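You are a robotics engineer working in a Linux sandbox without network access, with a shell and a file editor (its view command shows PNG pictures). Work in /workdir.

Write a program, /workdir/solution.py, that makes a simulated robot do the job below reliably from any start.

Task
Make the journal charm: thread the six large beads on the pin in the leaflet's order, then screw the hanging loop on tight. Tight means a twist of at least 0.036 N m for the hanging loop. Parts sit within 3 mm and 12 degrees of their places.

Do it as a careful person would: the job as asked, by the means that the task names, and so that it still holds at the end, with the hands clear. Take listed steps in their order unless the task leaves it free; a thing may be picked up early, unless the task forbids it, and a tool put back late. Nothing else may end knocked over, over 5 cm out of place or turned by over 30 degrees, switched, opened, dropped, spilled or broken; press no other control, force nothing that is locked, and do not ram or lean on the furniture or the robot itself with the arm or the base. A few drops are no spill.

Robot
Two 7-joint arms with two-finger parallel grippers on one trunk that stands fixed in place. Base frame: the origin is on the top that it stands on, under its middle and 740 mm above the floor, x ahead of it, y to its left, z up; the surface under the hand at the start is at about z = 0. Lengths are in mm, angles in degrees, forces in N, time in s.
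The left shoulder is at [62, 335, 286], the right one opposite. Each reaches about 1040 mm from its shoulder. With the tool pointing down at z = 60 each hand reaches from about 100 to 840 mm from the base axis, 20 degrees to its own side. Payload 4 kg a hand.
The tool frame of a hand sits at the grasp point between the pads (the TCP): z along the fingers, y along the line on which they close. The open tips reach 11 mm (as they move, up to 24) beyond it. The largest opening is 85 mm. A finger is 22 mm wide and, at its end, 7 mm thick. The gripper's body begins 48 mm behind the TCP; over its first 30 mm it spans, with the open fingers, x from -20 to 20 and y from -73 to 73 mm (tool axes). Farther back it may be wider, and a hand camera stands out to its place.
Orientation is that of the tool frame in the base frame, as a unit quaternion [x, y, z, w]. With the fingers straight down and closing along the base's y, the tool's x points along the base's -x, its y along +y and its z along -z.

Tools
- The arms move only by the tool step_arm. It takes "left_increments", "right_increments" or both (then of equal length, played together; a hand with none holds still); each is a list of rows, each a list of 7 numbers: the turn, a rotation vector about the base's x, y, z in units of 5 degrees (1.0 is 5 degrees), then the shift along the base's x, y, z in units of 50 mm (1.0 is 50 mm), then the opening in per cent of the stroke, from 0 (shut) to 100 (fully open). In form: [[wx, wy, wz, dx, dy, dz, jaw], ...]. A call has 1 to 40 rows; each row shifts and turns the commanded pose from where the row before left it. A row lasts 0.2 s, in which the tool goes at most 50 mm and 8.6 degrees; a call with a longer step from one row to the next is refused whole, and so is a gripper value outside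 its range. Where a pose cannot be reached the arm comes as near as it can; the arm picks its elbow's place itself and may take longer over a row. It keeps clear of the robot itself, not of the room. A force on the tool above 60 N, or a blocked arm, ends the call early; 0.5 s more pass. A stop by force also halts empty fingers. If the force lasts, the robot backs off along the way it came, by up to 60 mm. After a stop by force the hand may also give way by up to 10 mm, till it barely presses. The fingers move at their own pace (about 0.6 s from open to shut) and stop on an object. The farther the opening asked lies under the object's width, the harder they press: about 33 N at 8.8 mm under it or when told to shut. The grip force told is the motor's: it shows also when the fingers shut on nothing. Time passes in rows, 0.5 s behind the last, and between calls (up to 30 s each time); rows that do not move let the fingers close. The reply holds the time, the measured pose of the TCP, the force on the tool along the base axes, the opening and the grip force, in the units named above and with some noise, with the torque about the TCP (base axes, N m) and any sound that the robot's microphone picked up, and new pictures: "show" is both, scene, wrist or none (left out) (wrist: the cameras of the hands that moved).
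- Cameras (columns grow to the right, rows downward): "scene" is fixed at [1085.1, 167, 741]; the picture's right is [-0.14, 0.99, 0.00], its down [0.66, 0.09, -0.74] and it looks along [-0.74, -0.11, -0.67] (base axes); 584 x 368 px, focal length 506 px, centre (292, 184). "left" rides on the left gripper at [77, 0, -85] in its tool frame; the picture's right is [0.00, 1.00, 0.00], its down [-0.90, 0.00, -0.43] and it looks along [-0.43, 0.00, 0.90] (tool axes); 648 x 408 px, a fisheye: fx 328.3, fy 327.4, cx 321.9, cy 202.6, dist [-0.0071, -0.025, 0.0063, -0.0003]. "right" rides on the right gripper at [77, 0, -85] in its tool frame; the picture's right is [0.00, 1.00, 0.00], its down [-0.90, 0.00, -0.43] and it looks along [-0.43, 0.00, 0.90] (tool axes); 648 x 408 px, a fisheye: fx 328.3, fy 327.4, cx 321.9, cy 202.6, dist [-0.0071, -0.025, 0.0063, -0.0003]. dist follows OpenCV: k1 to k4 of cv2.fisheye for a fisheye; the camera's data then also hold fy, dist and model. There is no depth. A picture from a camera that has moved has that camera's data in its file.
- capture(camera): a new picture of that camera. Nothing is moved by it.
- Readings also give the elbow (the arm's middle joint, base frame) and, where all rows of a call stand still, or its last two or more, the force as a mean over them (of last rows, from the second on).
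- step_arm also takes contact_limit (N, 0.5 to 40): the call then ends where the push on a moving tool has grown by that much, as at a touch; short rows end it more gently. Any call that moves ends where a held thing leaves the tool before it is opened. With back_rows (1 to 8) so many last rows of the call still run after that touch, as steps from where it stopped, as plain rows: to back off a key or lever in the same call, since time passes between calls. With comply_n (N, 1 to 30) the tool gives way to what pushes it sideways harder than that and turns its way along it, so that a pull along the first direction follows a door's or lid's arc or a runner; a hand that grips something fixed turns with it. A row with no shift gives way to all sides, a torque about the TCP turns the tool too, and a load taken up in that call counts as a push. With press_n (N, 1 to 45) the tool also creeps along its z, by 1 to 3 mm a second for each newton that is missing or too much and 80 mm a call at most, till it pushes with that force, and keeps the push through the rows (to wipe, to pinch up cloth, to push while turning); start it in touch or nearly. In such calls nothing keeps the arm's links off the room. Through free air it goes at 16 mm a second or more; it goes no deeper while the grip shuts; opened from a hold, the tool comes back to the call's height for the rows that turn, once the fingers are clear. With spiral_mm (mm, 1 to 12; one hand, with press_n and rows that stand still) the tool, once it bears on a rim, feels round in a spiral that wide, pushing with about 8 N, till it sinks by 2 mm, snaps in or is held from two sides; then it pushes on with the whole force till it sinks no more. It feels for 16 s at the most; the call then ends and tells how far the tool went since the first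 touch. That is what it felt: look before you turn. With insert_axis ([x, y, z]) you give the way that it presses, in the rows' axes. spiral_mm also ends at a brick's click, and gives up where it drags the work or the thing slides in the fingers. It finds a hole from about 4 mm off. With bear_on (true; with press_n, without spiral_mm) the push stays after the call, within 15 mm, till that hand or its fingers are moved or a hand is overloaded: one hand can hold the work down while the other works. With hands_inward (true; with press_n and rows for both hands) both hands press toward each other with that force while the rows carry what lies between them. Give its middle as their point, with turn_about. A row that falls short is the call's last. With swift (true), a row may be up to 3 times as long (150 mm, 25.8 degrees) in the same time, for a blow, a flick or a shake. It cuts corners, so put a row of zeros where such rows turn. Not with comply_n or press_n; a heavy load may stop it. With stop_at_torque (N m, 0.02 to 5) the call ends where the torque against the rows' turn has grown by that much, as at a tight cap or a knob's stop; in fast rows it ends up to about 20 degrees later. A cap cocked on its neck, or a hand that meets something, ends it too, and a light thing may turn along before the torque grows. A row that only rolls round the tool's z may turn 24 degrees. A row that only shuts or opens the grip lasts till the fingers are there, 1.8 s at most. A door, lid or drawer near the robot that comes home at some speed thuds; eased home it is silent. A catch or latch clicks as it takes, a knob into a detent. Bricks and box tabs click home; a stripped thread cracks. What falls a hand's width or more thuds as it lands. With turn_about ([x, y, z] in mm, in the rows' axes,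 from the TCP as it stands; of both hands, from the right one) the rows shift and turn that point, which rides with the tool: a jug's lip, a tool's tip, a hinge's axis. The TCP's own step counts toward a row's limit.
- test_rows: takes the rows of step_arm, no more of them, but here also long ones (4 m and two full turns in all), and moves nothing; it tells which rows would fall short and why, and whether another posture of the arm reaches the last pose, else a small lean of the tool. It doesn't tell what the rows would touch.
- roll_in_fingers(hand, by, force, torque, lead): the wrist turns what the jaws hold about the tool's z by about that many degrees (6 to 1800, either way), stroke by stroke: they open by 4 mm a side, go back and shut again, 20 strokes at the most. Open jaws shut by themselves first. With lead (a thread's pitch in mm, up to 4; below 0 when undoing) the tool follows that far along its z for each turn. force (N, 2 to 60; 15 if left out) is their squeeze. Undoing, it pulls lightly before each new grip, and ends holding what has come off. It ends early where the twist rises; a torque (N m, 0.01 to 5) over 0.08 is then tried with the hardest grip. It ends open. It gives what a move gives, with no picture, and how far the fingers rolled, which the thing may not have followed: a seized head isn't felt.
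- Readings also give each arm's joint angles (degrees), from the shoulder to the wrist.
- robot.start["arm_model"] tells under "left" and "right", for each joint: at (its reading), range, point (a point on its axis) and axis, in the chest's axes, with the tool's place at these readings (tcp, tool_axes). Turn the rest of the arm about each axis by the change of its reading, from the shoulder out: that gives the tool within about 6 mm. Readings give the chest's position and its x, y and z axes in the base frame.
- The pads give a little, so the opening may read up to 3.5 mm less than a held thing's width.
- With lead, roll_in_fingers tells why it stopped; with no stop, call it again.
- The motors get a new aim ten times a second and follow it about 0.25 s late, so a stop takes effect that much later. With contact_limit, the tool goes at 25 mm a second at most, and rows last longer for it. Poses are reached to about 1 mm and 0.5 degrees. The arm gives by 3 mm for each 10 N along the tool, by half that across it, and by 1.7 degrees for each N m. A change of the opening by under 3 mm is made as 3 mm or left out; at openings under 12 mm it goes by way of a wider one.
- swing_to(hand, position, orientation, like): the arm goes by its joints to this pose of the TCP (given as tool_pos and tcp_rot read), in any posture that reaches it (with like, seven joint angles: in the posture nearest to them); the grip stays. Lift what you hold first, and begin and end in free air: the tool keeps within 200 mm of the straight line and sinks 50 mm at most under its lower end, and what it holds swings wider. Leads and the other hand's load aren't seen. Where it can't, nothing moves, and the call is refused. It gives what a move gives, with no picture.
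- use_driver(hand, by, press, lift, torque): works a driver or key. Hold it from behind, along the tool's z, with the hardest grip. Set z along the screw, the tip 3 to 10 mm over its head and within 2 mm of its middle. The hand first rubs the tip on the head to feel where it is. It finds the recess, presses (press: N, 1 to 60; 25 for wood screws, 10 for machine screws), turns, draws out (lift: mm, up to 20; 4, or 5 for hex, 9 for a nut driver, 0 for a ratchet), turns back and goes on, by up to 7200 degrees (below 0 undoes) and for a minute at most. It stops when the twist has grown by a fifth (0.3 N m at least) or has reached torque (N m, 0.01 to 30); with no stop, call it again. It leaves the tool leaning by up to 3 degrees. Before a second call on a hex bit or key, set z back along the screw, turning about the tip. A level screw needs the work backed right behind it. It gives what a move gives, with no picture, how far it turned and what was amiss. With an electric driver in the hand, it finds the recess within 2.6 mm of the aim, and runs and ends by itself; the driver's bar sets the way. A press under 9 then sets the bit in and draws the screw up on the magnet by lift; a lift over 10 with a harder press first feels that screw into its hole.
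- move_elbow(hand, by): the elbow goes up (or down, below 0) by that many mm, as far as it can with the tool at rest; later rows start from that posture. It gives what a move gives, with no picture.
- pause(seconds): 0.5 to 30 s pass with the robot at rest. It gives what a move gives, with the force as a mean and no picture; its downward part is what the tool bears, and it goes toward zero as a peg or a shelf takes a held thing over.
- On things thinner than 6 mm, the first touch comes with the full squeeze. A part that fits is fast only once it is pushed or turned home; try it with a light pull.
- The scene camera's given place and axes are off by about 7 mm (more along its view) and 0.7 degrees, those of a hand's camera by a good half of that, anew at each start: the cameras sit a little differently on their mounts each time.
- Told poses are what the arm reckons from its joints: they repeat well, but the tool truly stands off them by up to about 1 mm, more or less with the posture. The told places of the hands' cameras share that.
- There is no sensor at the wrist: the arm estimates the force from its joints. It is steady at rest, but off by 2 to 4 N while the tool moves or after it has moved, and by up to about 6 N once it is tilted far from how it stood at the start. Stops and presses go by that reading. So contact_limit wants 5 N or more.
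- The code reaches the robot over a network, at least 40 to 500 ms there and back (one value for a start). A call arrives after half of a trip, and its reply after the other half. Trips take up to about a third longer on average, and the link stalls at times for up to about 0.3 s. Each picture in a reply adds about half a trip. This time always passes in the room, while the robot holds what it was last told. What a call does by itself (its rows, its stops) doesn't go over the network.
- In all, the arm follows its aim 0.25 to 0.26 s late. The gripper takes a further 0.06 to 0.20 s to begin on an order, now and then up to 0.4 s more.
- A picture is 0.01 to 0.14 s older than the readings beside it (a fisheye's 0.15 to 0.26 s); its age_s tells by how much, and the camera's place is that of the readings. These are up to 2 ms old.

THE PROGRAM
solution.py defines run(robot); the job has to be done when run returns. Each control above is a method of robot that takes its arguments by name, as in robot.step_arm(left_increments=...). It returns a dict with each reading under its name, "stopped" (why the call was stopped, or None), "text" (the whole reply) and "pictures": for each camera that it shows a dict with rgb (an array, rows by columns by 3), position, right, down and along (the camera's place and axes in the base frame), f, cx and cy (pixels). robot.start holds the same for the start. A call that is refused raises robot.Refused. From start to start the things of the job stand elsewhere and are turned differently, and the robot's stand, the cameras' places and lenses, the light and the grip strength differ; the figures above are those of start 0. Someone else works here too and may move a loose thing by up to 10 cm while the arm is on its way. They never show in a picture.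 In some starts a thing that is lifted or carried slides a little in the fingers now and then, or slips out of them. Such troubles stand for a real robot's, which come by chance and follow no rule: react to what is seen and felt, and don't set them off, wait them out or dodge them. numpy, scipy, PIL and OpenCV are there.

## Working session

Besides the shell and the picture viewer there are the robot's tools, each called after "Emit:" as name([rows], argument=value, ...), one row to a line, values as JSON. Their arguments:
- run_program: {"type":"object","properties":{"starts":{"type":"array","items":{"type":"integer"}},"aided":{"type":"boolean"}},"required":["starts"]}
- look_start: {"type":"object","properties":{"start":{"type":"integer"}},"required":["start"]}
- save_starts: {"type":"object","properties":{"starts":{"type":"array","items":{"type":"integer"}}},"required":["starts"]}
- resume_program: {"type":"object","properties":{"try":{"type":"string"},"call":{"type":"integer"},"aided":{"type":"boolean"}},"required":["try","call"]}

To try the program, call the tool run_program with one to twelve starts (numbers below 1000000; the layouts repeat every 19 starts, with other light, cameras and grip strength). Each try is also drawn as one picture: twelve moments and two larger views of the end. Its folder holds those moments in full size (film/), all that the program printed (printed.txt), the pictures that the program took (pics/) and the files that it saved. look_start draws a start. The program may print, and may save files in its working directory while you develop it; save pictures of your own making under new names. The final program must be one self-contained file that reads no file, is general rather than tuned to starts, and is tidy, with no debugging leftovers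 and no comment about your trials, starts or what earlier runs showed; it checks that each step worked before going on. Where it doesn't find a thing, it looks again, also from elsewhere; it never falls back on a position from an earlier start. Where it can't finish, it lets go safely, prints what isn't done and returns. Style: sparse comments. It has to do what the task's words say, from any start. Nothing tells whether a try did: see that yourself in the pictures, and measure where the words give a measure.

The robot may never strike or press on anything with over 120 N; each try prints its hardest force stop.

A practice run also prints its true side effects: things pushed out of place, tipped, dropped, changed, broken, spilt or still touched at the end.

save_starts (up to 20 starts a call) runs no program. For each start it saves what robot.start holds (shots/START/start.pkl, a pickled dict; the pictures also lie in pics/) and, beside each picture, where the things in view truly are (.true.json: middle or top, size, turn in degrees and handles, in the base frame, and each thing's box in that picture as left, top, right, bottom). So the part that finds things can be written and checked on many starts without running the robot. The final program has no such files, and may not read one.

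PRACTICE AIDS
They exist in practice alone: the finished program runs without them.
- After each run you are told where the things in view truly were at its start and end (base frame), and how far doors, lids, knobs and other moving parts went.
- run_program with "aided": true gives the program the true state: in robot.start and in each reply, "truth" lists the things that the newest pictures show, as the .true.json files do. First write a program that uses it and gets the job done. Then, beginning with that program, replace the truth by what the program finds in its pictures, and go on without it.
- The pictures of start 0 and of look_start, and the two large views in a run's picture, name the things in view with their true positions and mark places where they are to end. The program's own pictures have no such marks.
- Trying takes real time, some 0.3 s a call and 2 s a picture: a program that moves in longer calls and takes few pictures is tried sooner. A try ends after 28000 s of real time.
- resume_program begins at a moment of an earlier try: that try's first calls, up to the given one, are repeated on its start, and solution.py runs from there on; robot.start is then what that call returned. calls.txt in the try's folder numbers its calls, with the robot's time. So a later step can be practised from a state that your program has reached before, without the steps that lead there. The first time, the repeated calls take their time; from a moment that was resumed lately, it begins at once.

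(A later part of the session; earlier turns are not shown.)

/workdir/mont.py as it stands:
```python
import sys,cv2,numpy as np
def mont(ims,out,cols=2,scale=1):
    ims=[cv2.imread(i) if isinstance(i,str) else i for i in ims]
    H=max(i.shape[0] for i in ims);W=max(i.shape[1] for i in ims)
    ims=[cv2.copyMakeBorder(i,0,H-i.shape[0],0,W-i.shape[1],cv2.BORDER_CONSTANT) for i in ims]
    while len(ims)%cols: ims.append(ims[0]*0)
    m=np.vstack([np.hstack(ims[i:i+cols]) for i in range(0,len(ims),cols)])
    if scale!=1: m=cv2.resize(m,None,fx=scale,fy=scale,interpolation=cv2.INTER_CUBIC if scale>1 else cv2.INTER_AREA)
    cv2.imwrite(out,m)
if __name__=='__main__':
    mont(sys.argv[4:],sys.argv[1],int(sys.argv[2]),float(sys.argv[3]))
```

```bash
cd /workdir; cat > lib1.py <<'E'
import numpy as np, cv2, pickle
from scipy.spatial.transform import Rotation as Rot
np.set_printoptions(precision=2,suppress=True,linewidth=170)
def unit(v):
    v=np.asarray(v,float); return v/np.linalg.norm(v)
def rot(ax,a): return Rot.from_euler(ax,a,degrees=True).as_matrix()
RD=np.diag([-1.,1,-1])
def down(yaw=0,pitch=0,roll=0): return rot('z',yaw)@RD@rot('y',pitch)@rot('x',roll)
def wrap(a): return (a+180)%360-180
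def ik(h,p,R):
    s=1 if h=='right' else -1
    W=np.asarray(p)-R[:,2]*309.5; d=W-np.array([60,-330*s,285.8])
    az=np.degrees(np.arctan2(d[1],d[0])); r=np.hypot(d[0],d[1]); L=np.linalg.norm(d)
    c=(L*L-420.8**2-314.3**2)/(2*420.8*314.3)
    q4=np.arccos(np.clip(c,-1,1)); q2=np.arctan2(r,d[2])-np.arctan2(314.3*np.sin(q4),420.8+314.3*np.cos(q4))
    q2,q4=np.degrees([q2,q4])
    M=(rot('z',az)@rot('y',q2+q4)).T@R@np.diag([-1.,-1,1])
    a,b,c=Rot.from_matrix(M).as_euler('ZYZ',degrees=True)
    return np.array([s*az,q2,0,q4,-s*a,b,-s*c])
class Bot:
    def __init__(s,robot):
        s.r=robot; s.last=dict(robot.start); s.jaw={h:min(100,s.last[h+'_gripper_width']/.85) for h in('left','right')}
        s.n=0; s.aim={h:(s.p(h),s.R(h)) for h in('left','right')}
    def upd(s,o):
        s.last.update(o); return o
    def p(s,h): return np.array(s.last[h+'_tool_pos'],float)
    def R(s,h): return Rot.from_quat(s.last[h+'_tcp_rot']).as_matrix()
    def q(s,h): return np.array(s.last[h+'_joint angles'])
    def F(s,h): return np.array(s.last[h+'_force'])
    def sync(s,h): s.aim[h]=(s.p(h),s.R(h))
    def move(s,h,p=None,R=None,jaw=None,step=45,n=None,still=0,**k):
        p0,R0=s.aim[h]
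        p=p0 if p is None else np.array(p,float); R=R0 if R is None else R
        d=p-p0; w=Rot.from_matrix(R@R0.T).as_rotvec(degrees=True)
        if jaw is not None: s.jaw[h]=jaw
        n=n or max(1,int(np.ceil(max(np.linalg.norm(d)/step,np.linalg.norm(w)/8))))
        rows=[list(w/n/5)+list(d/n/50)+[s.jaw[h]] for _ in range(n)]+[[0]*6+[s.jaw[h]]]*still
        o=s.upd(s.r.step_arm(**{h+'_increments':rows},**k)); s.aim[h]=(p,R)
        if o['stopped']: print('stopped',o['stopped']); s.sync(h)
        return o
    def swing(s,h,p,R):
        q=ik(h,p,R)
        o=s.upd(s.r.swing_to(hand=h,position=list(map(float,p)),orientation=list(Rot.from_matrix(R).as_quat()),like=list(q)))
        print('swing',h,q,'->',s.q(h),s.p(h),o['stopped'],o['time']); s.aim[h]=(np.array(p,float),R); return o
    def pause(s,t=.5): return s.upd(s.r.pause(seconds=t))
    def pic(s,c,name=None):
        o=s.r.capture(camera=c)
        P=o['pictures'][c]; s.truth={t['name']:t for t in o.get('truth') or []}
        pickle.dump((P,{k:v for k,v in s.last.items() if k!='pictures'},o.get('truth')),open(f'p{s.n:03d}_{name or c}.pkl','wb'))
        cv2.imwrite(f'p{s.n:03d}_{name or c}.png',P['rgb'][:,:,::-1]); s.n+=1
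        return P
    def look(s,target,dirn,dist,xhint):
        a=unit(dirn); dn=np.asarray(xhint,float); dn=unit(dn-a*(a@dn)); rt=np.cross(dn,a)
        C=np.column_stack([rt,dn,a]); Ct=np.column_stack([[0,1,0],[-.9025,0,-.4307],[-.4307,0,.9025]])
        R=C@Ct.T
        p=np.array(target)-a*dist-R@np.array([77,0,-85])
        return p,Rot.from_matrix(R).as_matrix()
E
cat > ex2.py <<'E'
def run(robot):
    b=Bot(robot)
    for h in('left','right'): print(h,b.q(h),ik(h,b.p(h),b.R(h)))
    h='right'
    b.swing(h,[450,-50,300],down(-60))
    for yaw in (-120,-180,-240,-300,-240,-180,-120,-60,0):
        b.move(h,R=down(yaw)); print(yaw,b.q(h),b.last[h+'_elbow'],b.p(h),ik(h,b.p(h),b.R(h)))
    b.move(h,[500,45,180],down(0)); print(b.p(h),b.F(h))
    for i in range(3): b.pause(); print(b.p(h),b.F(h),b.last['right_tcp_rot'])
    for d in ([.3,0,0],[.3,0,0],[.3,0,0],[-.3,0,0],[-.3,0,0],[0,.3,0],[0,.3,0],[0,-.6,0],[0,0,-.3],[0,0,-.3],[0,0,.3],[0,0,-10],[0,0,10]):
        b.move(h,b.aim[h][0]+d); p1=b.p(h); b.pause(); print(b.aim[h][0],p1-b.aim[h][0],b.p(h)-b.aim[h][0],b.F(h))
    # observer
    p,R=b.look([500,45,140],[0,-1,-.05],150,[0,0,1]); print(p,ik('left',p,R))
    p,R=b.look([500,45,135],[.6,-.8,-.05],150,[0,0,-1]); print(p,ik('left',p,R))
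    b.move('left',jaw=100)
    b.swing('left',p+[-40,60,150],R); b.move('left',p+[-40,60,0],R); b.move('left',p,R,still=2); print(b.q('left'),b.p('left'))
    b.pic('left','pin')
    b.move(h,[500,45,170],down(37)@rot('z',90)@rot('z',-90)@rot('z',90),still=2); print(b.q(h))
    for j in (100,40,25,15,0):
        b.move(h,jaw=j); b.pause(); print(j,b.last['right_gripper_width'],b.p(h)); b.pic('left','jaw%d'%j); b.pic('right','jaw%d'%j)
    b.move(h,[430,-40,170],down(-53))
    for j in (0,15,25,40,100):
        b.move(h,[420,-30,40],jaw=j); b.pause(); F0=b.F(h)
        o=b.move(h,[420,-30,0],step=2,contact_limit=5); print(j,b.last['right_gripper_width'],b.p(h),b.F(h),F0); b.pause(); print('   ',b.p(h),b.F(h))
        b.move(h,[420,-30,40])
    print(o['text'])
E
cat lib1.py ex2.py > solution.py
```

```text
(no output)
```

Emit:
run_program(starts=[1], aided=true)

```text
start 1: the program crashed; ended at 69 s after 42 calls; force stops 0; side effects: none; picture: runs/003_start1/film.png
truly, at the start (base frame, mm): large black bead middle [724.0, 95.0, 11.0], turned -85.0 degrees; large teal bead middle [285.0, 125.0, 13.0], turned 97.0 degrees; large cream bead middle [483.0, -95.0, 8.0], turned -49.0 degrees; large red bead middle [492.0, -47.0, 8.0], turned 105.0 degrees; large blue bead middle [547.0, 177.0, 6.0], turned 148.0 degrees; large yellow bead middle [632.0, 10.0, 12.0], turned 70.0 degrees; hanging loop middle [639.0, -55.0, 11.0], turned 155.0 degrees; charm pin middle [500.0, 45.0, 67.0], turned 180.0 degrees; leaflet middle [609.0, -303.0, 133.0], turned 177.0 degrees; cork coaster middle [332.0, 108.0, 3.0], turned 164.0 degrees; small teal bead middle [359.0, 74.0, 11.0], turned 164.0 degrees; small red bead middle [654.0, 47.0,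 11.0], turned -174.0 degrees; cork coaster middle [697.0, 21.0, 3.0], turned -174.0 degrees
truly, at the end (base frame, mm): large black bead middle [724.0, 95.0, 11.0], turned -85.0 degrees; large teal bead middle [285.0, 125.0, 13.0], turned 97.0 degrees; large cream bead middle [483.0, -95.0, 8.0], turned -49.0 degrees; large red bead middle [492.0, -47.0, 8.0], turned 105.0 degrees; large blue bead middle [547.0, 177.0, 6.0], turned 148.0 degrees; large yellow bead middle [632.0, 10.0, 12.0], turned 70.0 degrees; hanging loop middle [639.0, -55.0, 11.0], turned 155.0 degrees; charm pin middle [500.0, 45.0, 67.0], turned 180.0 degrees; small teal bead middle [359.0, 74.0, 11.0], turned 164.0 degrees; small red bead middle [654.0, 47.0, 11.0], turned -174.0 degrees; cork coaster middle [332.0, 108.0, 3.0], turned 164.0 degrees; cork coaster middle [697.0, 21.0, 3.0], turned -174.0 degrees; leaflet middle [609.0, -303.0, 133.0], turned 177.0 degrees
8.8 83.9] [205.1, -237.9, 670.0] [450.2 -50.1 300.1] [35.62 24.01  0.   77.1  -0.05 78.78 84.48]
0 [ 26.8  25.  -13.6  76.5   5.6  79.3 139.9] [220.0, -255.0, 667.9] [450.  -50.1 299.9] [ 35.52  24.16   0.    76.91  -0.23  79.05 144.75]
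[500.2  45.5 180.1] [ 0.  -0.3  1. ]
[499.7  45.3 179.9] [ 0.4 -0.1  0.9] [0.0, 1.0, 0.001, -0.001]
[499.8  45.3 179.9] [ 0.3 -0.2  0.9] [0.0, 1.0, 0.001, -0.001]
[499.7  45.2 179.9] [ 0.5 -0.3  0.9] [0.0, 1.0, 0.001, -0.001]
[500.3  45.  180. ] [-0.6  0.3 -0.1] [-0.6  0.3 -0.1] [ 0.4 -0.2  0.9]
[500.6  45.  180. ] [ 0.1  0.8 -0.1] [ 0.   0.8 -0.2] [ 0.6 -0.6  1.1]
[500.9  45.  180. ] [-0.3  0.7 -0.2] [-0.3  0.7 -0.2] [ 0.6 -0.7  0.9]
[500.6  45.  180. ] [ 0.   0.7 -0.2] [ 0.   0.8 -0.2] [ 0.6 -0.4  1.1]
[500.3  45.  180. ] [ 0.3  0.8 -0.2] [ 0.3  0.8 -0.2] [ 0.6 -0.7  1. ]
[500.3  45.3 180. ] [ 0.3  0.5 -0.2] [ 0.3  0.4 -0.2] [ 0.5 -0.6  0.9]
[500.3  45.6 180. ] [ 0.3  0.1 -0.2] [ 0.3  0.2 -0.2] [ 0.6 -0.5  1.1]
[500.3  45.  180. ] [ 0.3  0.8 -0.2] [ 0.3  0.7 -0.2] [ 0.6 -0.5  1.4]
[500.3  45.  179.7] [0.3 0.8 0.1] [0.3 0.7 0.1] [ 0.6 -0.5  1. ]
[500.3  45.  179.4] [0.3 0.7 0.4] [0.3 0.7 0.4] [ 0.7 -0.6  0.9]
[500.3  45.  179.7] [0.3 0.7 0.1] [0.3 0.8 0.1] [ 0.5 -0.4  1.1]
[500.3  45.  169.7] [-0.1  0.5  0.3] [-0.1  0.6  0.4] [-0.4  0.1  0.8]
[500.3  45.  179.7] [-0.3  0.   0.4] [-0.4 -0.1  0.1] [-0.2  0.5  0.2]
[500.    83.43 174.85] [ -3.35  42.69   0.   107.67 -72.34  67.19 -32.38]
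[474.97  78.37 104.16] [   5.42   95.35    0.    118.32 -113.95  131.67 -146.7 ]
Traceback (most recent call last):
  File "solution.py", line 73, in run
    b.swing('left',p+[-40,60,150],R); b.move('left',p+[-40,60,0],R); b.move('left',p,R,still=2); print(b.q('left'),b.p('left'))
    ~~~~~~~^^^^^^^^^^^^^^^^^^^^^^^^^
  File "solution.py", line 43, in swing
    o=s.upd(s.r.swing_to(hand=h,position=list(map(float,p)),orientation=list(Rot.from_matrix(R).as_quat()),like=list(q)))
            ~~~~~~~~~~~~^^^^^^^^^^^^^^^^^^^^^^^^^^^^^^^^^^^^^^^^^^^^^^^^^^^^^^^^^^^^^^^^^^^^^^^^^^^^^^^^^^^^^^^^^^^^^^^^
Refused: it found no way there; nothing moved
```

```bash
cd /workdir; head -14 runs/003_start1/printed.txt; cat runs/003_start1/calls.txt | head -20 | tr '\n' ';'
```

```text
left [-37.8  42.1 -78.7  87.3  41.4  84.5 138. ] [  4.51  20.54   0.    88.77   0.    70.69 175.49]
right [  3.1  21.9 -37.   83.4  13.1  79.1 139.2] [ 28.44  17.85   0.    84.4   -0.1   77.7  151.47]
swing right [35.68 24.08  0.   77.02 -0.   78.9  84.32] -> [35.  24.1 -0.8 77.1  0.4 78.9 84. ] [450.2 -50.3 300.2] None 3.7
-120 [42.  24.2 10.3 77.1 -4.4 79.4 28.2] [192.0, -218.0, 669.0] [449.8 -49.9 300.2] [35.6  24.3   0.   76.63 -0.15 79.4  24.42]
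-180 [ 50.4  24.8  23.6  77.6 -10.   79.8 -26.9] [177.9, -196.0, 666.9] [449.9 -49.7 299.9] [ 35.57  24.18   0.    76.87  -0.23  79.06 -35.41]
-240 [ 59.   26.5  37.8  77.9 -16.1  81.2 -81.6] [163.9, -170.0, 660.8] [449.2 -49.8 300.1] [ 35.65  24.15   0.    76.89  -0.16  79.16 -95.62]
-300 [  67.    29.4   52.6   78.5  -23.2   83.  -135.5] [150.0, -139.0, 650.0] [449.4 -49.9 300.4] [  35.74   23.92    0.     77.18    0.01   78.78 -155.84]
-240 [ 58.3  26.2  36.8  77.9 -15.6  81.  -81.8] [165.0, -172.1, 662.1] [450.  -50.  300.7] [ 35.61  24.09   0.    76.86  -0.11  79.09 -95.49]
-180 [ 50.9  24.6  24.   77.8  -9.8  79.5 -26.9] [176.1, -196.1, 667.0] [449.6 -49.8 300.3] [ 35.87  23.95   0.    77.16   0.23  78.77 -35.8 ]
-120 [42.  24.  10.  77.3 -3.9 79.  28. ] [192.0, -219.3, 670.2] [450.1 -49.9 300.2] [35.83 24.11  0.   76.93  0.23 78.98 24.29]
-60 [34.2 24.1 -2.  77.   0.9 78.8 83.9] [205.1, -237.9, 670.0] [450.2 -50.1 300.1] [35.62 24.01  0.   77.1  -0.05 78.78 84.48]
0 [ 26.8  25.  -13.6  76.5   5.6  79.3 139.9] [220.0, -255.0, 667.9] [450.  -50.1 299.9] [ 35.52  24.16   0.    76.91  -0.23  79.05 144.75]
[500.2  45.5 180.1] [ 0.  -0.3  1. ]
[499.7  45.3 179.9] [ 0.4 -0.1  0.9] [0.0, 1.0, 0.001, -0.001]
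1 3.7 s swing_to;2 6.3 s step_arm;3 8.8 s step_arm;4 11.4 s step_arm;5 14.0 s step_arm;6 16.6 s step_arm;7 19.2 s step_arm;8 21.8 s step_arm;9 24.3 s step_arm;10 27.0 s step_arm;11 28.8 s step_arm;12 30.3 s pause;13 31.8 s pause;14 33.4 s pause;15 34.5 s step_arm;16 36.0 s pause;17 37.1 s step_arm;18 38.6 s pause;19 39.8 s step_arm;20 41.3 s pause;
```

```bash
cd /workdir; cat > ex2.py <<'E'
def run(robot):
    b=Bot(robot)
    h='right'
    b.move(h,[450,-100,300],down(-60))
    p,R=b.look([500,45,125],[0.5,-.866,-.1],150,[0,0,1]); print(p,ik('left',p,R))
    b.swing('left',p+[-40,60,150],R); b.move('left',p+[-40,60,0],R); b.move('left',p,R,still=2); print(b.q('left'),b.p('left'))
    b.pic('left','pin')
    p,R=b.look([500,45,115],[0.5,-.866,-.3],90,[0,0,1]); b.move('left',p,R,still=2); b.pic('left','pin')
    p,R=b.look([500,45,125],[0.5,-.866,-.1],190,[0,0,1]); b.move('left',p,R,still=2); b.pic('left','pin')
    b.move(h,[500,45,260],down(-60),still=2); 
    b.move(h,[500,45,160],down(-60),still=2); print(b.q(h))
    for j in (100,40,25,15,0):
        b.move(h,jaw=j); b.pause(); print(j,b.last['right_gripper_width'],b.p(h)); b.pic('left','jaw%d'%j); b.pic('right','jaw%d'%j)
    b.move(h,[500,45,200]); b.move(h,[500,45,160],down(-150),jaw=18,still=3); b.pic('left','side'); 
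    b.move(h,[500,45,200],down(-60))
    b.move(h,[420,-40,170],down(-60))
    for j in (0,15,25,40,100):
        b.move(h,[410,-30,40],jaw=j); b.pause(); F0=b.F(h)
        o=b.move(h,[410,-30,0],step=2,contact_limit=5); print(j,b.last['right_gripper_width'],b.p(h),b.F(h),F0); b.pause(); print('   ',b.p(h),b.F(h))
        b.move(h,[410,-30,40])
    print(o['text'])
    b.move(h,[410,-30,170])
    tgt=np.array([500,45,160.])
    for k in range(8):
        e=np.zeros(3); out=[]
        t=tgt+np.random.uniform(-3,3,3)
        for i in range(4):
            b.move(h,t+e+[0,0,8]); b.move(h,t+e,step=4,still=1); err=b.p(h)-t; out.append(err); e-=err
        print(np.array(out).ravel())
E
cat lib1.py ex2.py > solution.py
```

```text
(no output)
```

Emit:
run_program(starts=[1], aided=true)

```text
start 1: the program ran to its end; ended at 196 s after 126 calls; force stops 0; side effects: none; picture: runs/004_start1/film.png
truly, at the start (base frame, mm): large black bead middle [724.0, 95.0, 11.0], turned -85.0 degrees; large teal bead middle [285.0, 125.0, 13.0], turned 97.0 degrees; large cream bead middle [483.0, -95.0, 8.0], turned -49.0 degrees; large red bead middle [492.0, -47.0, 8.0], turned 105.0 degrees; large blue bead middle [547.0, 177.0, 6.0], turned 148.0 degrees; large yellow bead middle [632.0, 10.0, 12.0], turned 70.0 degrees; hanging loop middle [639.0, -55.0, 11.0], turned 155.0 degrees; charm pin middle [500.0, 45.0, 67.0], turned 180.0 degrees; leaflet middle [609.0, -303.0, 133.0], turned 177.0 degrees; cork coaster middle [332.0, 108.0, 3.0], turned 164.0 degrees; small teal bead middle [359.0, 74.0, 11.0], turned 164.0 degrees; small red bead middle [654.0, 47.0, 11.0], turned -174.0 degrees; cork coaster middle [697.0, 21.0, 3.0], turned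 -174.0 degrees
truly, at the end (base frame, mm): large black bead middle [724.0, 95.0, 11.0], turned -85.0 degrees; large cream bead middle [483.0, -95.0, 8.0], turned -49.0 degrees; large red bead middle [492.0, -47.0, 8.0], turned 105.0 degrees; large blue bead middle [547.0, 177.0, 6.0], turned 148.0 degrees; large yellow bead middle [632.0, 10.0, 12.0], turned 70.0 degrees; hanging loop middle [639.0, -55.0, 11.0], turned 155.0 degrees; charm pin middle [500.0, 45.0, 67.0], turned 180.0 degrees; small teal bead middle [359.0, 74.0, 11.0], turned 164.0 degrees; cork coaster middle [332.0, 108.0, 3.0], turned 164.0 degrees; small red bead middle [654.0, 47.0, 11.0], turned -174.0 degrees; cork coaster middle [697.0, 21.0, 3.0], turned -174.0 degrees; leaflet middle [609.0, -303.0, 133.0], turned 177.0 degrees
nded pose now lies on the row's line, as far along as the tool got
15 12.8 [410.8 -30.5  24.4] [-0.1  0.2  1.6] [ 0.8  1.  -0.9]
    [411.  -30.3  24.4] [-0.1  0.6  0.7]
stopped stopped in row 10 (right hand): the force on the tool changed by as much as was asked; the commanded pose now lies on the row's line, as far along as the tool got
25 20.8 [409.8 -29.1  24.3] [-0.7  0.4  2.5] [-0.5  0.1  0.3]
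    [410.  -29.   24.3] [-0.4  0.6  2.2]
stopped stopped in row 11 (right hand): the force on the tool changed by as much as was asked; the commanded pose now lies on the row's line, as far along as the tool got
40 34.0 [410.1 -30.3  23.3] [-0.1 -0.6  1.6] [0.8 0.5 0.5]
    [410.2 -30.2  23.3] [ 0.  -0.1  1.3]
stopped stopped in row 17 (right hand): the force on the tool changed by as much as was asked; the commanded pose now lies on the row's line, as far along as the tool got
100 85.2 [410.1 -30.2  10.9] [-0.5  0.9  0.7] [0.7 0.7 0.2]
    [410.3 -30.   10.9] [-0.2  0.9  0.4]
time: 102.7
left_tool_pos: [461.9, 111.6, 165.7]
left_tcp_rot: [0.436, 0.755, -0.244, 0.425]
left_force: [3.5, -2.1, 1.0]
left_torque: [0.14, 0.4, -0.06]
left_gripper_width: 85.2
left_grip_force: 0.1
left_joint angles: [-1.1, 33.1, 1.8, 139.8, -113.3, 56.6, -8.0]
left_elbow: [290.0, 340.2, 638.0]
right_tool_pos: [410.1, -30.2, 10.9]
right_tcp_rot: [0.501, 0.866, -0.002, 0.001]
right_force: [-0.5, 0.9, 0.7]
right_torque: [-0.12, -0.08, 0.12]
right_gripper_width: 85.2
right_grip_force: 0.1
right_joint angles: [29.2, 46.1, -17.3, 103.0, 22.5, 34.5, 59.6]
right_elbow: [326.0, -187.1, 579.1]
right joints allow a turn about the tool's z of: [310.0, -150.0]
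chest position: [-0.1, 0.1, 285.8]
chest axes: [[1.0, 0.0, 0.0], [0.0, 1.0, 0.0], [0.0, 0.0, 1.0]]
stopped in row 17 (right hand): the force on the tool changed by as much as was asked; the commanded pose now lies on the row's line, as far along as the tool got
[-0.37  0.08 -0.71  0.23 -0.12  0.59  0.03 -0.02 -0.11 -0.17 -0.02 -0.41]
[ 0.25 -0.36 -0.45 -0.25  0.74 -0.15 -0.05 -0.36 -0.05  0.05 -0.16  0.25]
[ 0.31  0.13 -0.44 -0.49 -0.07 -0.24  0.01 -0.17  0.56  0.41  0.43 -0.44]
[-0.37  0.23 -0.45  0.33  0.13  0.25  0.13 -0.17 -0.25  0.03  0.03 -0.25]
[ 0.15 -0.24 -1.12  0.15  0.76  0.18 -0.05 -0.64 -0.22 -0.15  0.26  0.38]
[ 0.15  0.14 -1.1   0.35 -0.66  0.3  -0.05  0.84 -0.1   0.15 -0.66  0.2 ]
[-0.04 -0.06 -0.76  0.56  0.34  0.24  0.06  0.44  0.14 -0.24  0.04 -0.16]
[ 0.46 -0.23 -1.03 -0.54  0.27  0.27  0.56  0.07 -0.03  0.06 -0.43 -0.43]
```

```bash
cd /workdir/runs/004_start1; head -16 printed.txt | cut -c1-150; ls *.png; python3 ../../mont.py ../../pics/a.png 2 1.35 p000*.png p001*.png p007*.png p013*.png;  python3 ../../mont.py ../../pics/b.png 2 1.2 p004*.png p006*.png p008*.png p012*.png
```

```text
[481.67  76.74 161.71] [   4.75   34.59    0.    135.99 -119.41   53.76   -9.6 ]
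swing left [ -8.21   5.51   0.   132.2  -81.84  53.34 -51.16] -> [-10.7   5.5  -2.4 132.2 -81.5  53.2 -51.5] [441.5 136.8 311.6] None 13.0
[   4.1   34.6   -0.5  135.9 -119.2   53.4   -9.7] [482.   77.3 161.5]
[ 29.6  45.4 -21.6  69.1  16.3  68.5  68.7]
100 85.2 [499.4  44.5 160. ]
40 34.4 [499.4  44.5 160. ]
25 21.6 [499.4  44.5 159.9]
15 12.4 [499.4  44.5 159.9]
0 0.0 [499.4  44.5 159.9]
stopped stopped in row 10 (right hand): the force on the tool changed by as much as was asked; the commanded pose now lies on the row's line, as far a
0 0.0 [409.1 -29.9  23.8] [1.4 0.6 1.1] [ 1.1  0.3 -0.4]
    [409.2 -29.9  23.8] [1.6 0.4 0.5]
stopped stopped in row 11 (right hand): the force on the tool changed by as much as was asked; the commanded pose now lies on the row's line, as far a
15 12.8 [410.8 -30.5  24.4] [-0.1  0.2  1.6] [ 0.8  1.  -0.9]
    [411.  -30.3  24.4] [-0.1  0.6  0.7]
stopped stopped in row 10 (right hand): the force on the tool changed by as much as was asked; the commanded pose now lies on the row's line, as far a
film.png
p000_pin.png
p001_pin.png
p002_pin.png
p003_jaw100.png
p004_jaw100.png
p005_jaw40.png
p006_jaw40.png
p007_jaw25.png
p008_jaw25.png
p009_jaw15.png
p010_jaw15.png
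p011_jaw0.png
p012_jaw0.png
p013_side.png
```

View /workdir/pics/a.png

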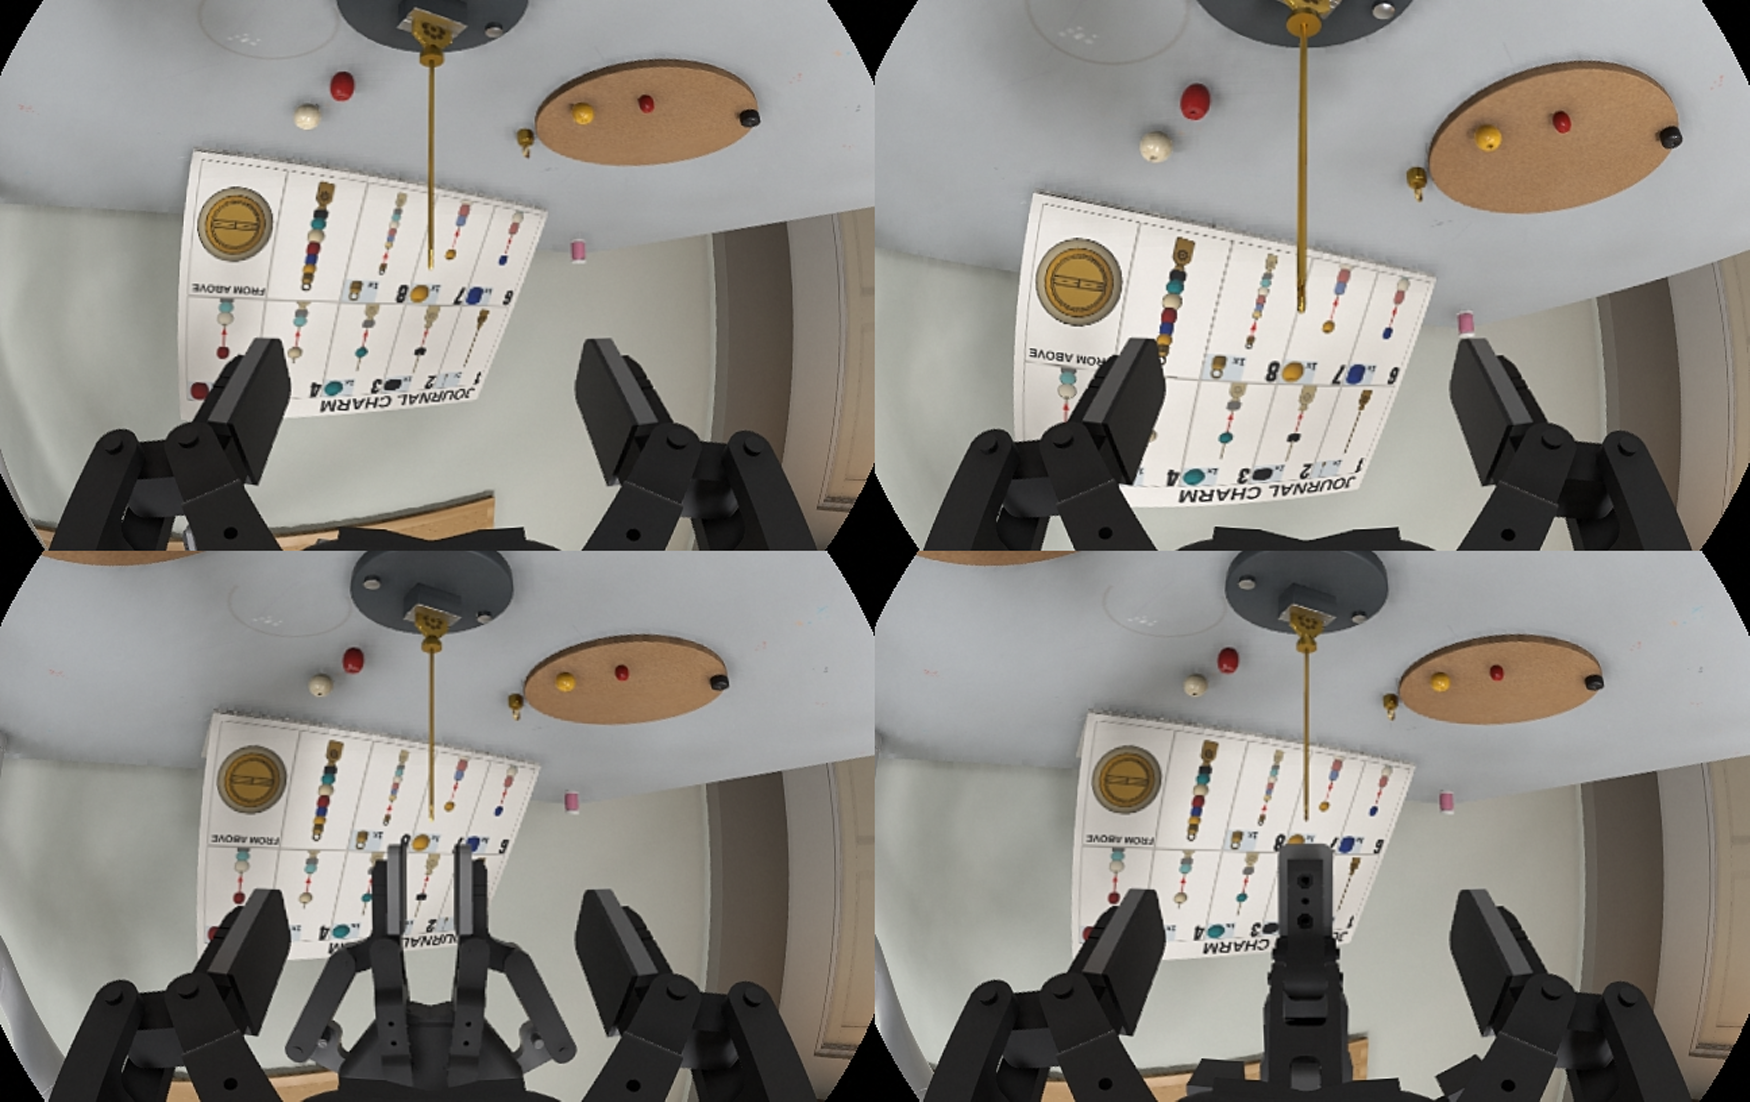

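View /workdir/pics/b.png

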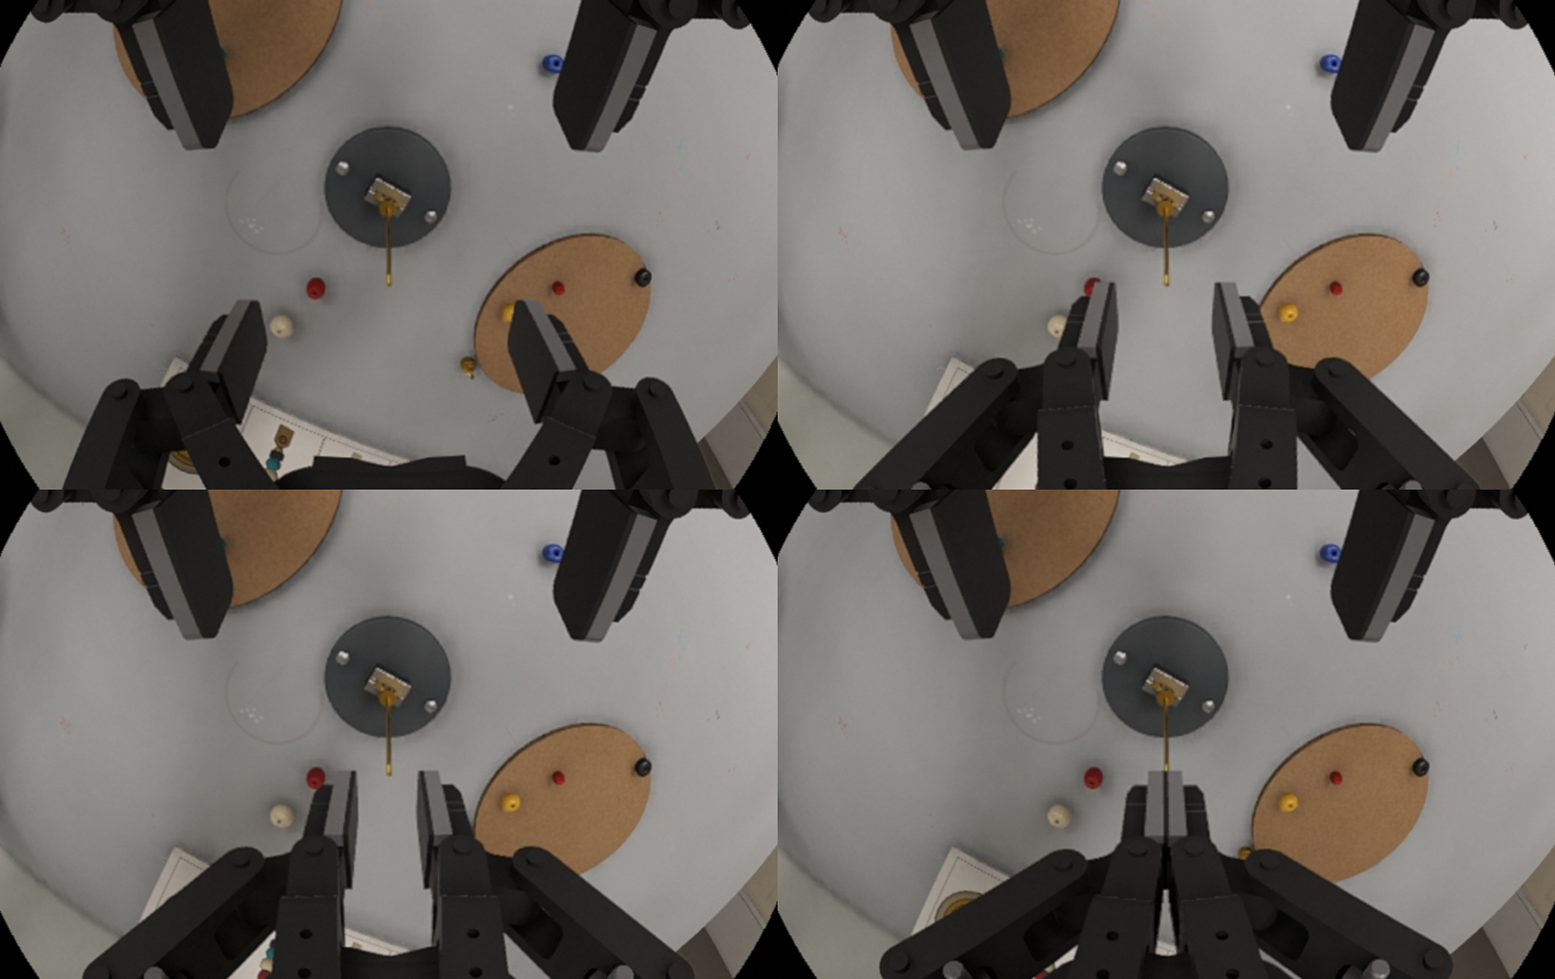

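```bash
cd /workdir; cat > ex3.py <<'E'
def run(robot):
    b=Bot(robot)
    T={t['name']:t for t in robot.start['truth']}
    h='right'; RR=down(-60)
    b.move(h,[450,-100,300],RR)
    p,R=b.look([500,45,125],[0.5,-.866,-.1],190,[0,0,1])
    b.swing('left',p+[-40,60,150],R); b.move('left',p+[-40,60,0],R); b.move('left',p,R,still=2)
    def tr(n):
        t=b.truth.get(n); return (t['centre'],t['tilt'],t['yaw']) if t else None
    for name,offs in (('large cream bead',[(0,0),(1,0),(-1,0),(0,1),(0,-1),(2,0),(-2,0),(0,2),(0,-2),(3,0),(0,0)]),('large red bead',[(0,0),(1.5,0),(0,1.5),(0,0)])):
        t=T[name]; c=np.array(t['centre']); H=t['size'][2]; D=t['size'][0]; z0=t['foot_top_z'][0]
        b.move(h,[c[0],c[1],180],jaw=40); b.move(h,[c[0],c[1],40]); b.move(h,[c[0],c[1],z0+26],step=5,still=2); b.pic(h,'pre')
        pg=b.p(h); b.move(h,jaw=(D-5)/.85); b.pause(); print('grip',b.last['right_gripper_width'],b.last['right_grip_force'],pg,b.p(h),b.F(h)); b.pic(h,'grip'); print(tr(name))
        off=np.array([c[0],c[1],z0])-pg
        b.move(h,[c[0],c[1],180]); 
        for o in offs:
            tgt=np.array([500,45,125])-off+RR@np.array([o[0],o[1],0])
            b.move(h,tgt+[0,0,12]); b.move(h,tgt+[0,0,4],step=4,still=2); p1=b.p(h); F0=b.F(h)
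            if o==(0,0): b.pic(h,'hover'); b.pic('left','hover')
            b.move(h,tgt+[0,0,-8],step=1,contact_limit=6); p2=b.p(h); F1=b.F(h); b.pause()
            b.pic('left','in'); 
            print(o,'hover',RR.T@(p1-tgt)+[o[0],o[1],0],'end',RR.T@(p2-tgt)+[o[0],o[1],0],'F',RR.T@(F1-F0),RR.T@(b.F(h)-F0),tr(name),tr('charm pin'),b.last['right_gripper_width'])
        b.move(h,tgt+[0,0,-50],step=5,contact_limit=10); print(b.p(h),b.F(h)); b.pic(h,'low'); b.pic('left','low')
        o=b.move(h,jaw=40); print(o['text'][-200:]); b.pause(); b.pic('left','rel'); print(tr(name))
        b.move(h,[500,45,180])
    name='hanging loop'; t=T[name]; c=np.array(t['centre'])
    b.move(h,[c[0],c[1],180],jaw=40); b.move(h,[c[0],c[1],60]); b.move(h,[c[0],c[1],28],step=5,still=2); b.pic(h,'pre')
    pg=b.p(h); b.move(h,jaw=7/.85); b.pause(); print('grip',b.last['right_gripper_width'],b.last['right_grip_force'],pg,b.p(h),b.F(h)); b.pic(h,'grip'); print(tr(name))
    off=np.array([c[0],c[1],0])-pg
    b.move(h,[c[0],c[1],180]); 
    tgt=np.array([500,45,125])-off
    b.move(h,tgt+[0,0,12]); b.move(h,tgt+[0,0,4],step=4,still=2); print(b.p(h)-tgt,b.F(h)); b.pic(h,'hover'); b.pic('left','hover'); print(tr(name))
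    o=b.move(h,tgt+[0,0,-8],step=1,contact_limit=5); b.pause(); print(b.p(h)-tgt,b.F(h)); b.pic('left','on'); print(tr(name))
E
cat lib1.py ex3.py > solution.py
```

```text
(no output)
```

Emit:
run_program(starts=[1], aided=true)

```text
start 1: the program ran to its end; ended at 216 s after 132 calls; force stops 0; side effects: charm loop is still touched; picture: runs/005_start1/film.png
truly, at the start (base frame, mm): large black bead middle [724.0, 95.0, 11.0], turned -85.0 degrees; large teal bead middle [285.0, 125.0, 13.0], turned 97.0 degrees; large cream bead middle [483.0, -95.0, 8.0], turned -49.0 degrees; large red bead middle [492.0, -47.0, 8.0], turned 105.0 degrees; large blue bead middle [547.0, 177.0, 6.0], turned 148.0 degrees; large yellow bead middle [632.0, 10.0, 12.0], turned 70.0 degrees; hanging loop middle [639.0, -55.0, 11.0], turned 155.0 degrees; charm pin middle [500.0, 45.0, 67.0], turned 180.0 degrees; leaflet middle [609.0, -303.0, 133.0], turned 177.0 degrees; cork coaster middle [332.0, 108.0, 3.0], turned 164.0 degrees; small teal bead middle [359.0, 74.0, 11.0], turned 164.0 degrees; small red bead middle [654.0, 47.0, 11.0], turned -174.0 degrees; cork coaster middle [697.0, 21.0, 3.0], turned -174.0 degrees
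truly, at the end (base frame, mm): large black bead middle [716.0, 96.0, 11.0], turned -82.0 degrees; large teal bead middle [285.0, 125.0, 13.0], turned 97.0 degrees; large cream bead middle [500.0, 45.0, 49.0], turned -48.0 degrees; large red bead middle [500.0, 45.0, 65.0], turned 108.0 degrees; large blue bead middle [547.0, 177.0, 6.0], turned 148.0 degrees; large yellow bead middle [624.0, 5.0, 12.0], turned 71.0 degrees; hanging loop middle [500.0, 45.0, 133.0], turned 154.0 degrees; charm pin middle [500.0, 45.0, 67.0], turned -180.0 degrees; small teal bead middle [359.0, 74.0, 11.0], turned 164.0 degrees; small red bead middle [645.0, 43.0, 11.0], turned -171.0 degrees; cork coaster middle [332.0, 108.0, 3.0], turned 164.0 degrees; cork coaster middle [693.0, 23.0, 3.0], turned -171.0 degrees; leaflet middle [609.0, -303.0, 133.0], turned 177.0 degrees
h as was asked; the commanded pose now lies on the row's line, as far along as the tool got
(0, -2) hover [-0.15 -1.94 -4.  ] end [-0.38 -1.95  0.2 ] F [-0.27  0.07 -0.6 ] [-0.17 -0.1  -0.5 ] ([499.0, 44.0, 133.0], 0, -49.0) ([500.0, 45.0, 67.0], 0, 180.0) 18.4
stopped stopped in row 9 (right hand): the force on the tool changed by as much as was asked; the commanded pose now lies on the row's line, as far along as the tool got
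(3, 0) hover [ 3.2   0.46 -4.5 ] end [ 3.12  0.19 -0.1 ] F [-0.06 -0.5  -1.2 ] [-0.23 -0.6  -1.  ] ([499.0, 48.0, 133.0], 0, -49.0) ([500.0, 45.0, 67.0], 0, -180.0) 18.4
(0, 0) hover [-0.42 -0.47 -3.3 ] end [-0.38 -0.34  8.3 ] F [-0.94  0.03 -0.3 ] [-0.98 -0.1  -0.2 ] ([500.0, 44.0, 125.0], 0, -49.0) ([500.0, 45.0, 67.0], 0, -180.0) 18.4
[499.7  44.7 100. ] [0.3 0.1 0.3]

right_elbow: [337.0, -175.9, 562.9]
right joints allow a turn about the tool's z of: [290.0, -130.0]
chest position: [-0.1, 0.1, 285.8]
chest axes: [[1.0, 0.0, 0.0], [0.0, 1.0, 0.0], [0.0, 0.0, 1.0]]
([500.0, 45.0, 49.0], 0, -48.0)
grip 14.8 19.2 [492.1 -47.5  25.8] [492.  -47.5  25.7] [-0.1 -0.1 -0.2]
([492.0, -47.0, 8.0], 0, 105.0)
(0, 0) hover [ 0.13 -0.62 -3.7 ] end [-0.33 -0.42  8.3 ] F [-0.36  0.02 -0.7 ] [-0.41  0.11 -0.5 ] ([500.0, 45.0, 124.0], 0, 105.0) ([500.0, 45.0, 67.0], 0, 180.0) 14.8
(1.5, 0) hover [ 1.18 -0.24 -3.8 ] end [ 0.68 -0.18  7.9 ] F [-3.06 -0.5  -1.1 ] [-3.16 -0.32 -0.7 ] ([499.0, 46.0, 125.0], 0, 105.0) ([500.0, 45.0, 67.0], 0, 180.0) 14.8
(0, 1.5) hover [-0.41  0.92 -3.5 ] end [0.05 0.72 8.3 ] F [ 1.07  0.15 -0.1 ] [ 1.22 -0.11  0.1 ] ([501.0, 45.0, 125.0], 0, 105.0) ([500.0, 45.0, 67.0], 0, 180.0) 14.8
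(0, 0) hover [ 0.11 -0.4  -3.6 ] end [-0.37 -0.56  8.3 ] F [-0.76 -0.09 -0.1 ] [-0.74 -0.31  0.  ] ([500.0, 45.0, 125.0], 0, 105.0) ([500.0, 45.0, 67.0], 0, 180.0) 14.8
[500.   44.   99.9] [-1.1  0.6  0. ]

right_elbow: [337.0, -177.1, 563.0]
right joints allow a turn about the tool's z of: [290.0, -130.0]
chest position: [-0.1, 0.1, 285.8]
chest axes: [[1.0, 0.0, 0.0], [0.0, 1.0, 0.0], [0.0, 0.0, 1.0]]
([500.0, 45.0, 65.0], 0, 108.0)
grip 12.0 24.7 [639.1 -55.2  28.9] [640.1 -55.1  30. ] [-1.   1.2  6.8]
([641.0, -55.0, 12.0], 5, 154.0)
[-0.6 -1.   3.5] [-0.6  1.2  0.8]
([500.0, 44.0, 139.0], 6, 154.0)
stopped stopped in row 11 (right hand): the force on the tool changed by as much as was asked; the commanded pose now lies on the row's line, as far along as the tool got
[-0.3  0.2 -3.2] [-0.8  3.4  1.2]
([500.0, 45.0, 133.0], 0, 154.0)
```

```bash
cd /workdir/runs/005_start1; grep -v stopped printed.txt | head -12| cut -c1-200; ls *.png | tr '\n' ' '; tail -8 calls.txt
```

```text
swing left [-17.06   3.47   0.   133.49 -75.61  59.37 -50.63] -> [-24.2   3.6  -7.4 133.2 -75.1  58.8 -50.8] [421.9 171.  315.8] None 12.9
grip 18.4 16.5 [482.6 -94.8  25.7] [482.7 -94.7  25.8] [ 0.2  0.9 -0.8]
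([483.0, -95.0, 8.0], 0, -49.0)
(0, 0) hover [ 0.06 -0.31 -4.  ] end [0.09 0.05 8.3 ] F [-0.76  0.72 -0.3 ] [-1.    0.93 -0.4 ] ([500.0, 45.0, 125.0], 0, -49.0) ([500.0, 45.0, 67.0], 0, -180.0) 18.4
(1, 0) hover [ 0.84  0.14 -3.9 ] end [ 0.72 -0.05  8.6 ] F [-1.14  0.38  0.6 ] [-1.13  0.16  0.8 ] ([500.0, 45.0, 125.0], 0, -49.0) ([500.0, 45.0, 67.0], 0, 180.0) 18.4
(-1, 0) hover [-0.84 -0.14 -4.3 ] end [-0.51  0.28  8.  ] F [-0.62  0.68 -0.2 ] [-0.61  0.46 -0.2 ] ([500.0, 45.0, 125.0], 0, -49.0) ([500.0, 45.0, 67.0], 0, 180.0) 18.4
(0, 1) hover [ 0.48  0.97 -3.7 ] end [0.26 0.96 8.6 ] F [-0.01 -0.58 -0.4 ] [-0.01 -0.58 -0.4 ] ([501.0, 45.0, 125.0], 0, -49.0) ([500.0, 45.0, 67.0], 0, 180.0) 18.4
(0, -1) hover [ 0.51 -1.09 -4.1 ] end [ 0.03 -0.45  8.1 ] F [ 0.26  0.96 -0.3 ] [0.56 0.44 0.1 ] ([499.0, 45.0, 125.0], 0, -49.0) ([500.0, 45.0, 67.0], 0, -180.0) 18.4
(2, 0) hover [ 1.63 -0.22 -4.2 ] end [1.15 0.2  7.8 ] F [-3.02 -0.36  0.6 ] [-3.07 -0.27  0.5 ] ([500.0, 46.0, 125.0], 0, -49.0) ([500.0, 45.0, 67.0], 0, -180.0) 18.4
(-2, 0) hover [-1.86 -0.38 -3.9 ] end [-1.69  0.53  0.7 ] F [ 0.51 -0.28  0.6 ] [0.67 0.04 0.3 ] ([501.0, 44.0, 133.0], 0, -49.0) ([500.0, 45.0, 67.0], 0, -180.0) 18.4
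(0, 2) hover [-0.23  1.6  -3.5 ] end [0.13 1.58 1.2 ] F [-0.12 -0.99 -0.4 ] [-0.03 -0.94 -0.6 ] ([501.0, 46.0, 132.0], 0, -49.0) ([500.0, 45.0, 67.0], 0, -180.0) 18.4
(0, -2) hover [-0.15 -1.94 -4.  ] end [-0.38 -1.95  0.2 ] F [-0.27  0.07 -0.6 ] [-0.17 -0.1  -0.5 ] ([499.0, 44.0, 133.0], 0, -49.0) ([500.0, 45.0, 67.0], 0, 180.0) 18.4
film.png p000_pre.png p001_grip.png p002_hover.png p003_hover.png p004_in.png p005_in.png p006_in.png p007_in.png p008_in.png p009_in.png p010_in.png p011_in.png p012_in.png p013_in.png p014_hover.png p015_hover.png p016_in.png p017_low.png p018_low.png p019_rel.png p020_pre.png p021_grip.png p022_hover.png p023_hover.png p024_in.png p025_in.png p026_in.png p027_hover.png p028_hover.png p029_in.png p030_low.png p031_low.png p032_rel.png p033_pre.png p034_grip.png p035_hover.png p036_hover.png p037_on.png 125 205.2 s step_arm
126 206.9 s step_arm
127 208.7 s step_arm
128 209.1 s capture
129 209.9 s capture
130 213.2 s step_arm
131 214.6 s pause
132 215.1 s capture
```

```bash
cd /workdir/runs/005_start1; python3 - <<'E'
import cv2,sys
sys.path.insert(0,'/workdir')
from mont import mont
def c(f,x,y,w=100,s=3):
    return cv2.resize(cv2.imread(f)[y-w*3//4:y+w*3//4,x-w*3//4:x+w*3//4],None,fx=s,fy=s,interpolation=cv2.INTER_CUBIC)
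mont([c(f,324,250,90) for f in ['p000_pre.png','p001_grip.png','p002_hover.png','p017_low.png','p022_hover.png','p033_pre.png','p034_grip.png','p035_hover.png']]+[c(f,320,205,90) for f in ['p003_hover.png','p023_hover.png','p036_hover.png','p037_on.png']],'/workdir/pics/a.png',4)
E
cd /workdir; cat > ex4.py <<'E'
def run(robot):
    b=Bot(robot); h='right'
    def tr(n='hanging loop'):
        t=b.truth.get(n); return (t['centre'],t['tilt'],t['yaw']) if t else None
    print(robot.start.keys())
    b.last.update(robot.pause(seconds=.5)); b.sync(h)
    b.move(h,jaw=40); b.pause(2); b.pic('left','free'); print(tr())
    b.move(h,b.p(h)+[0,0,-1]);
    for i in range(8):
        o=b.upd(robot.roll_in_fingers(hand=h,by=180,force=15,torque=0.05,lead=0.4)); 
        print([l for l in o['text'].split('\n') if not l.startswith(('left','chest','right_elb','right_tcp'))]); b.pic('left','roll'); print(tr())
    print({k:v for k,v in o.items() if not k.startswith(('left','right','text','truth'))})
E
sed -i 's/s.r=robot; s.last=dict(robot.start);/s.r=robot; s.last=dict(robot.start); s.last.update({} if "left_tool_pos" in s.last else robot.pause(seconds=.5));/' lib1.py
cat lib1.py ex4.py > solution.py
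```

```text
(no output)
```

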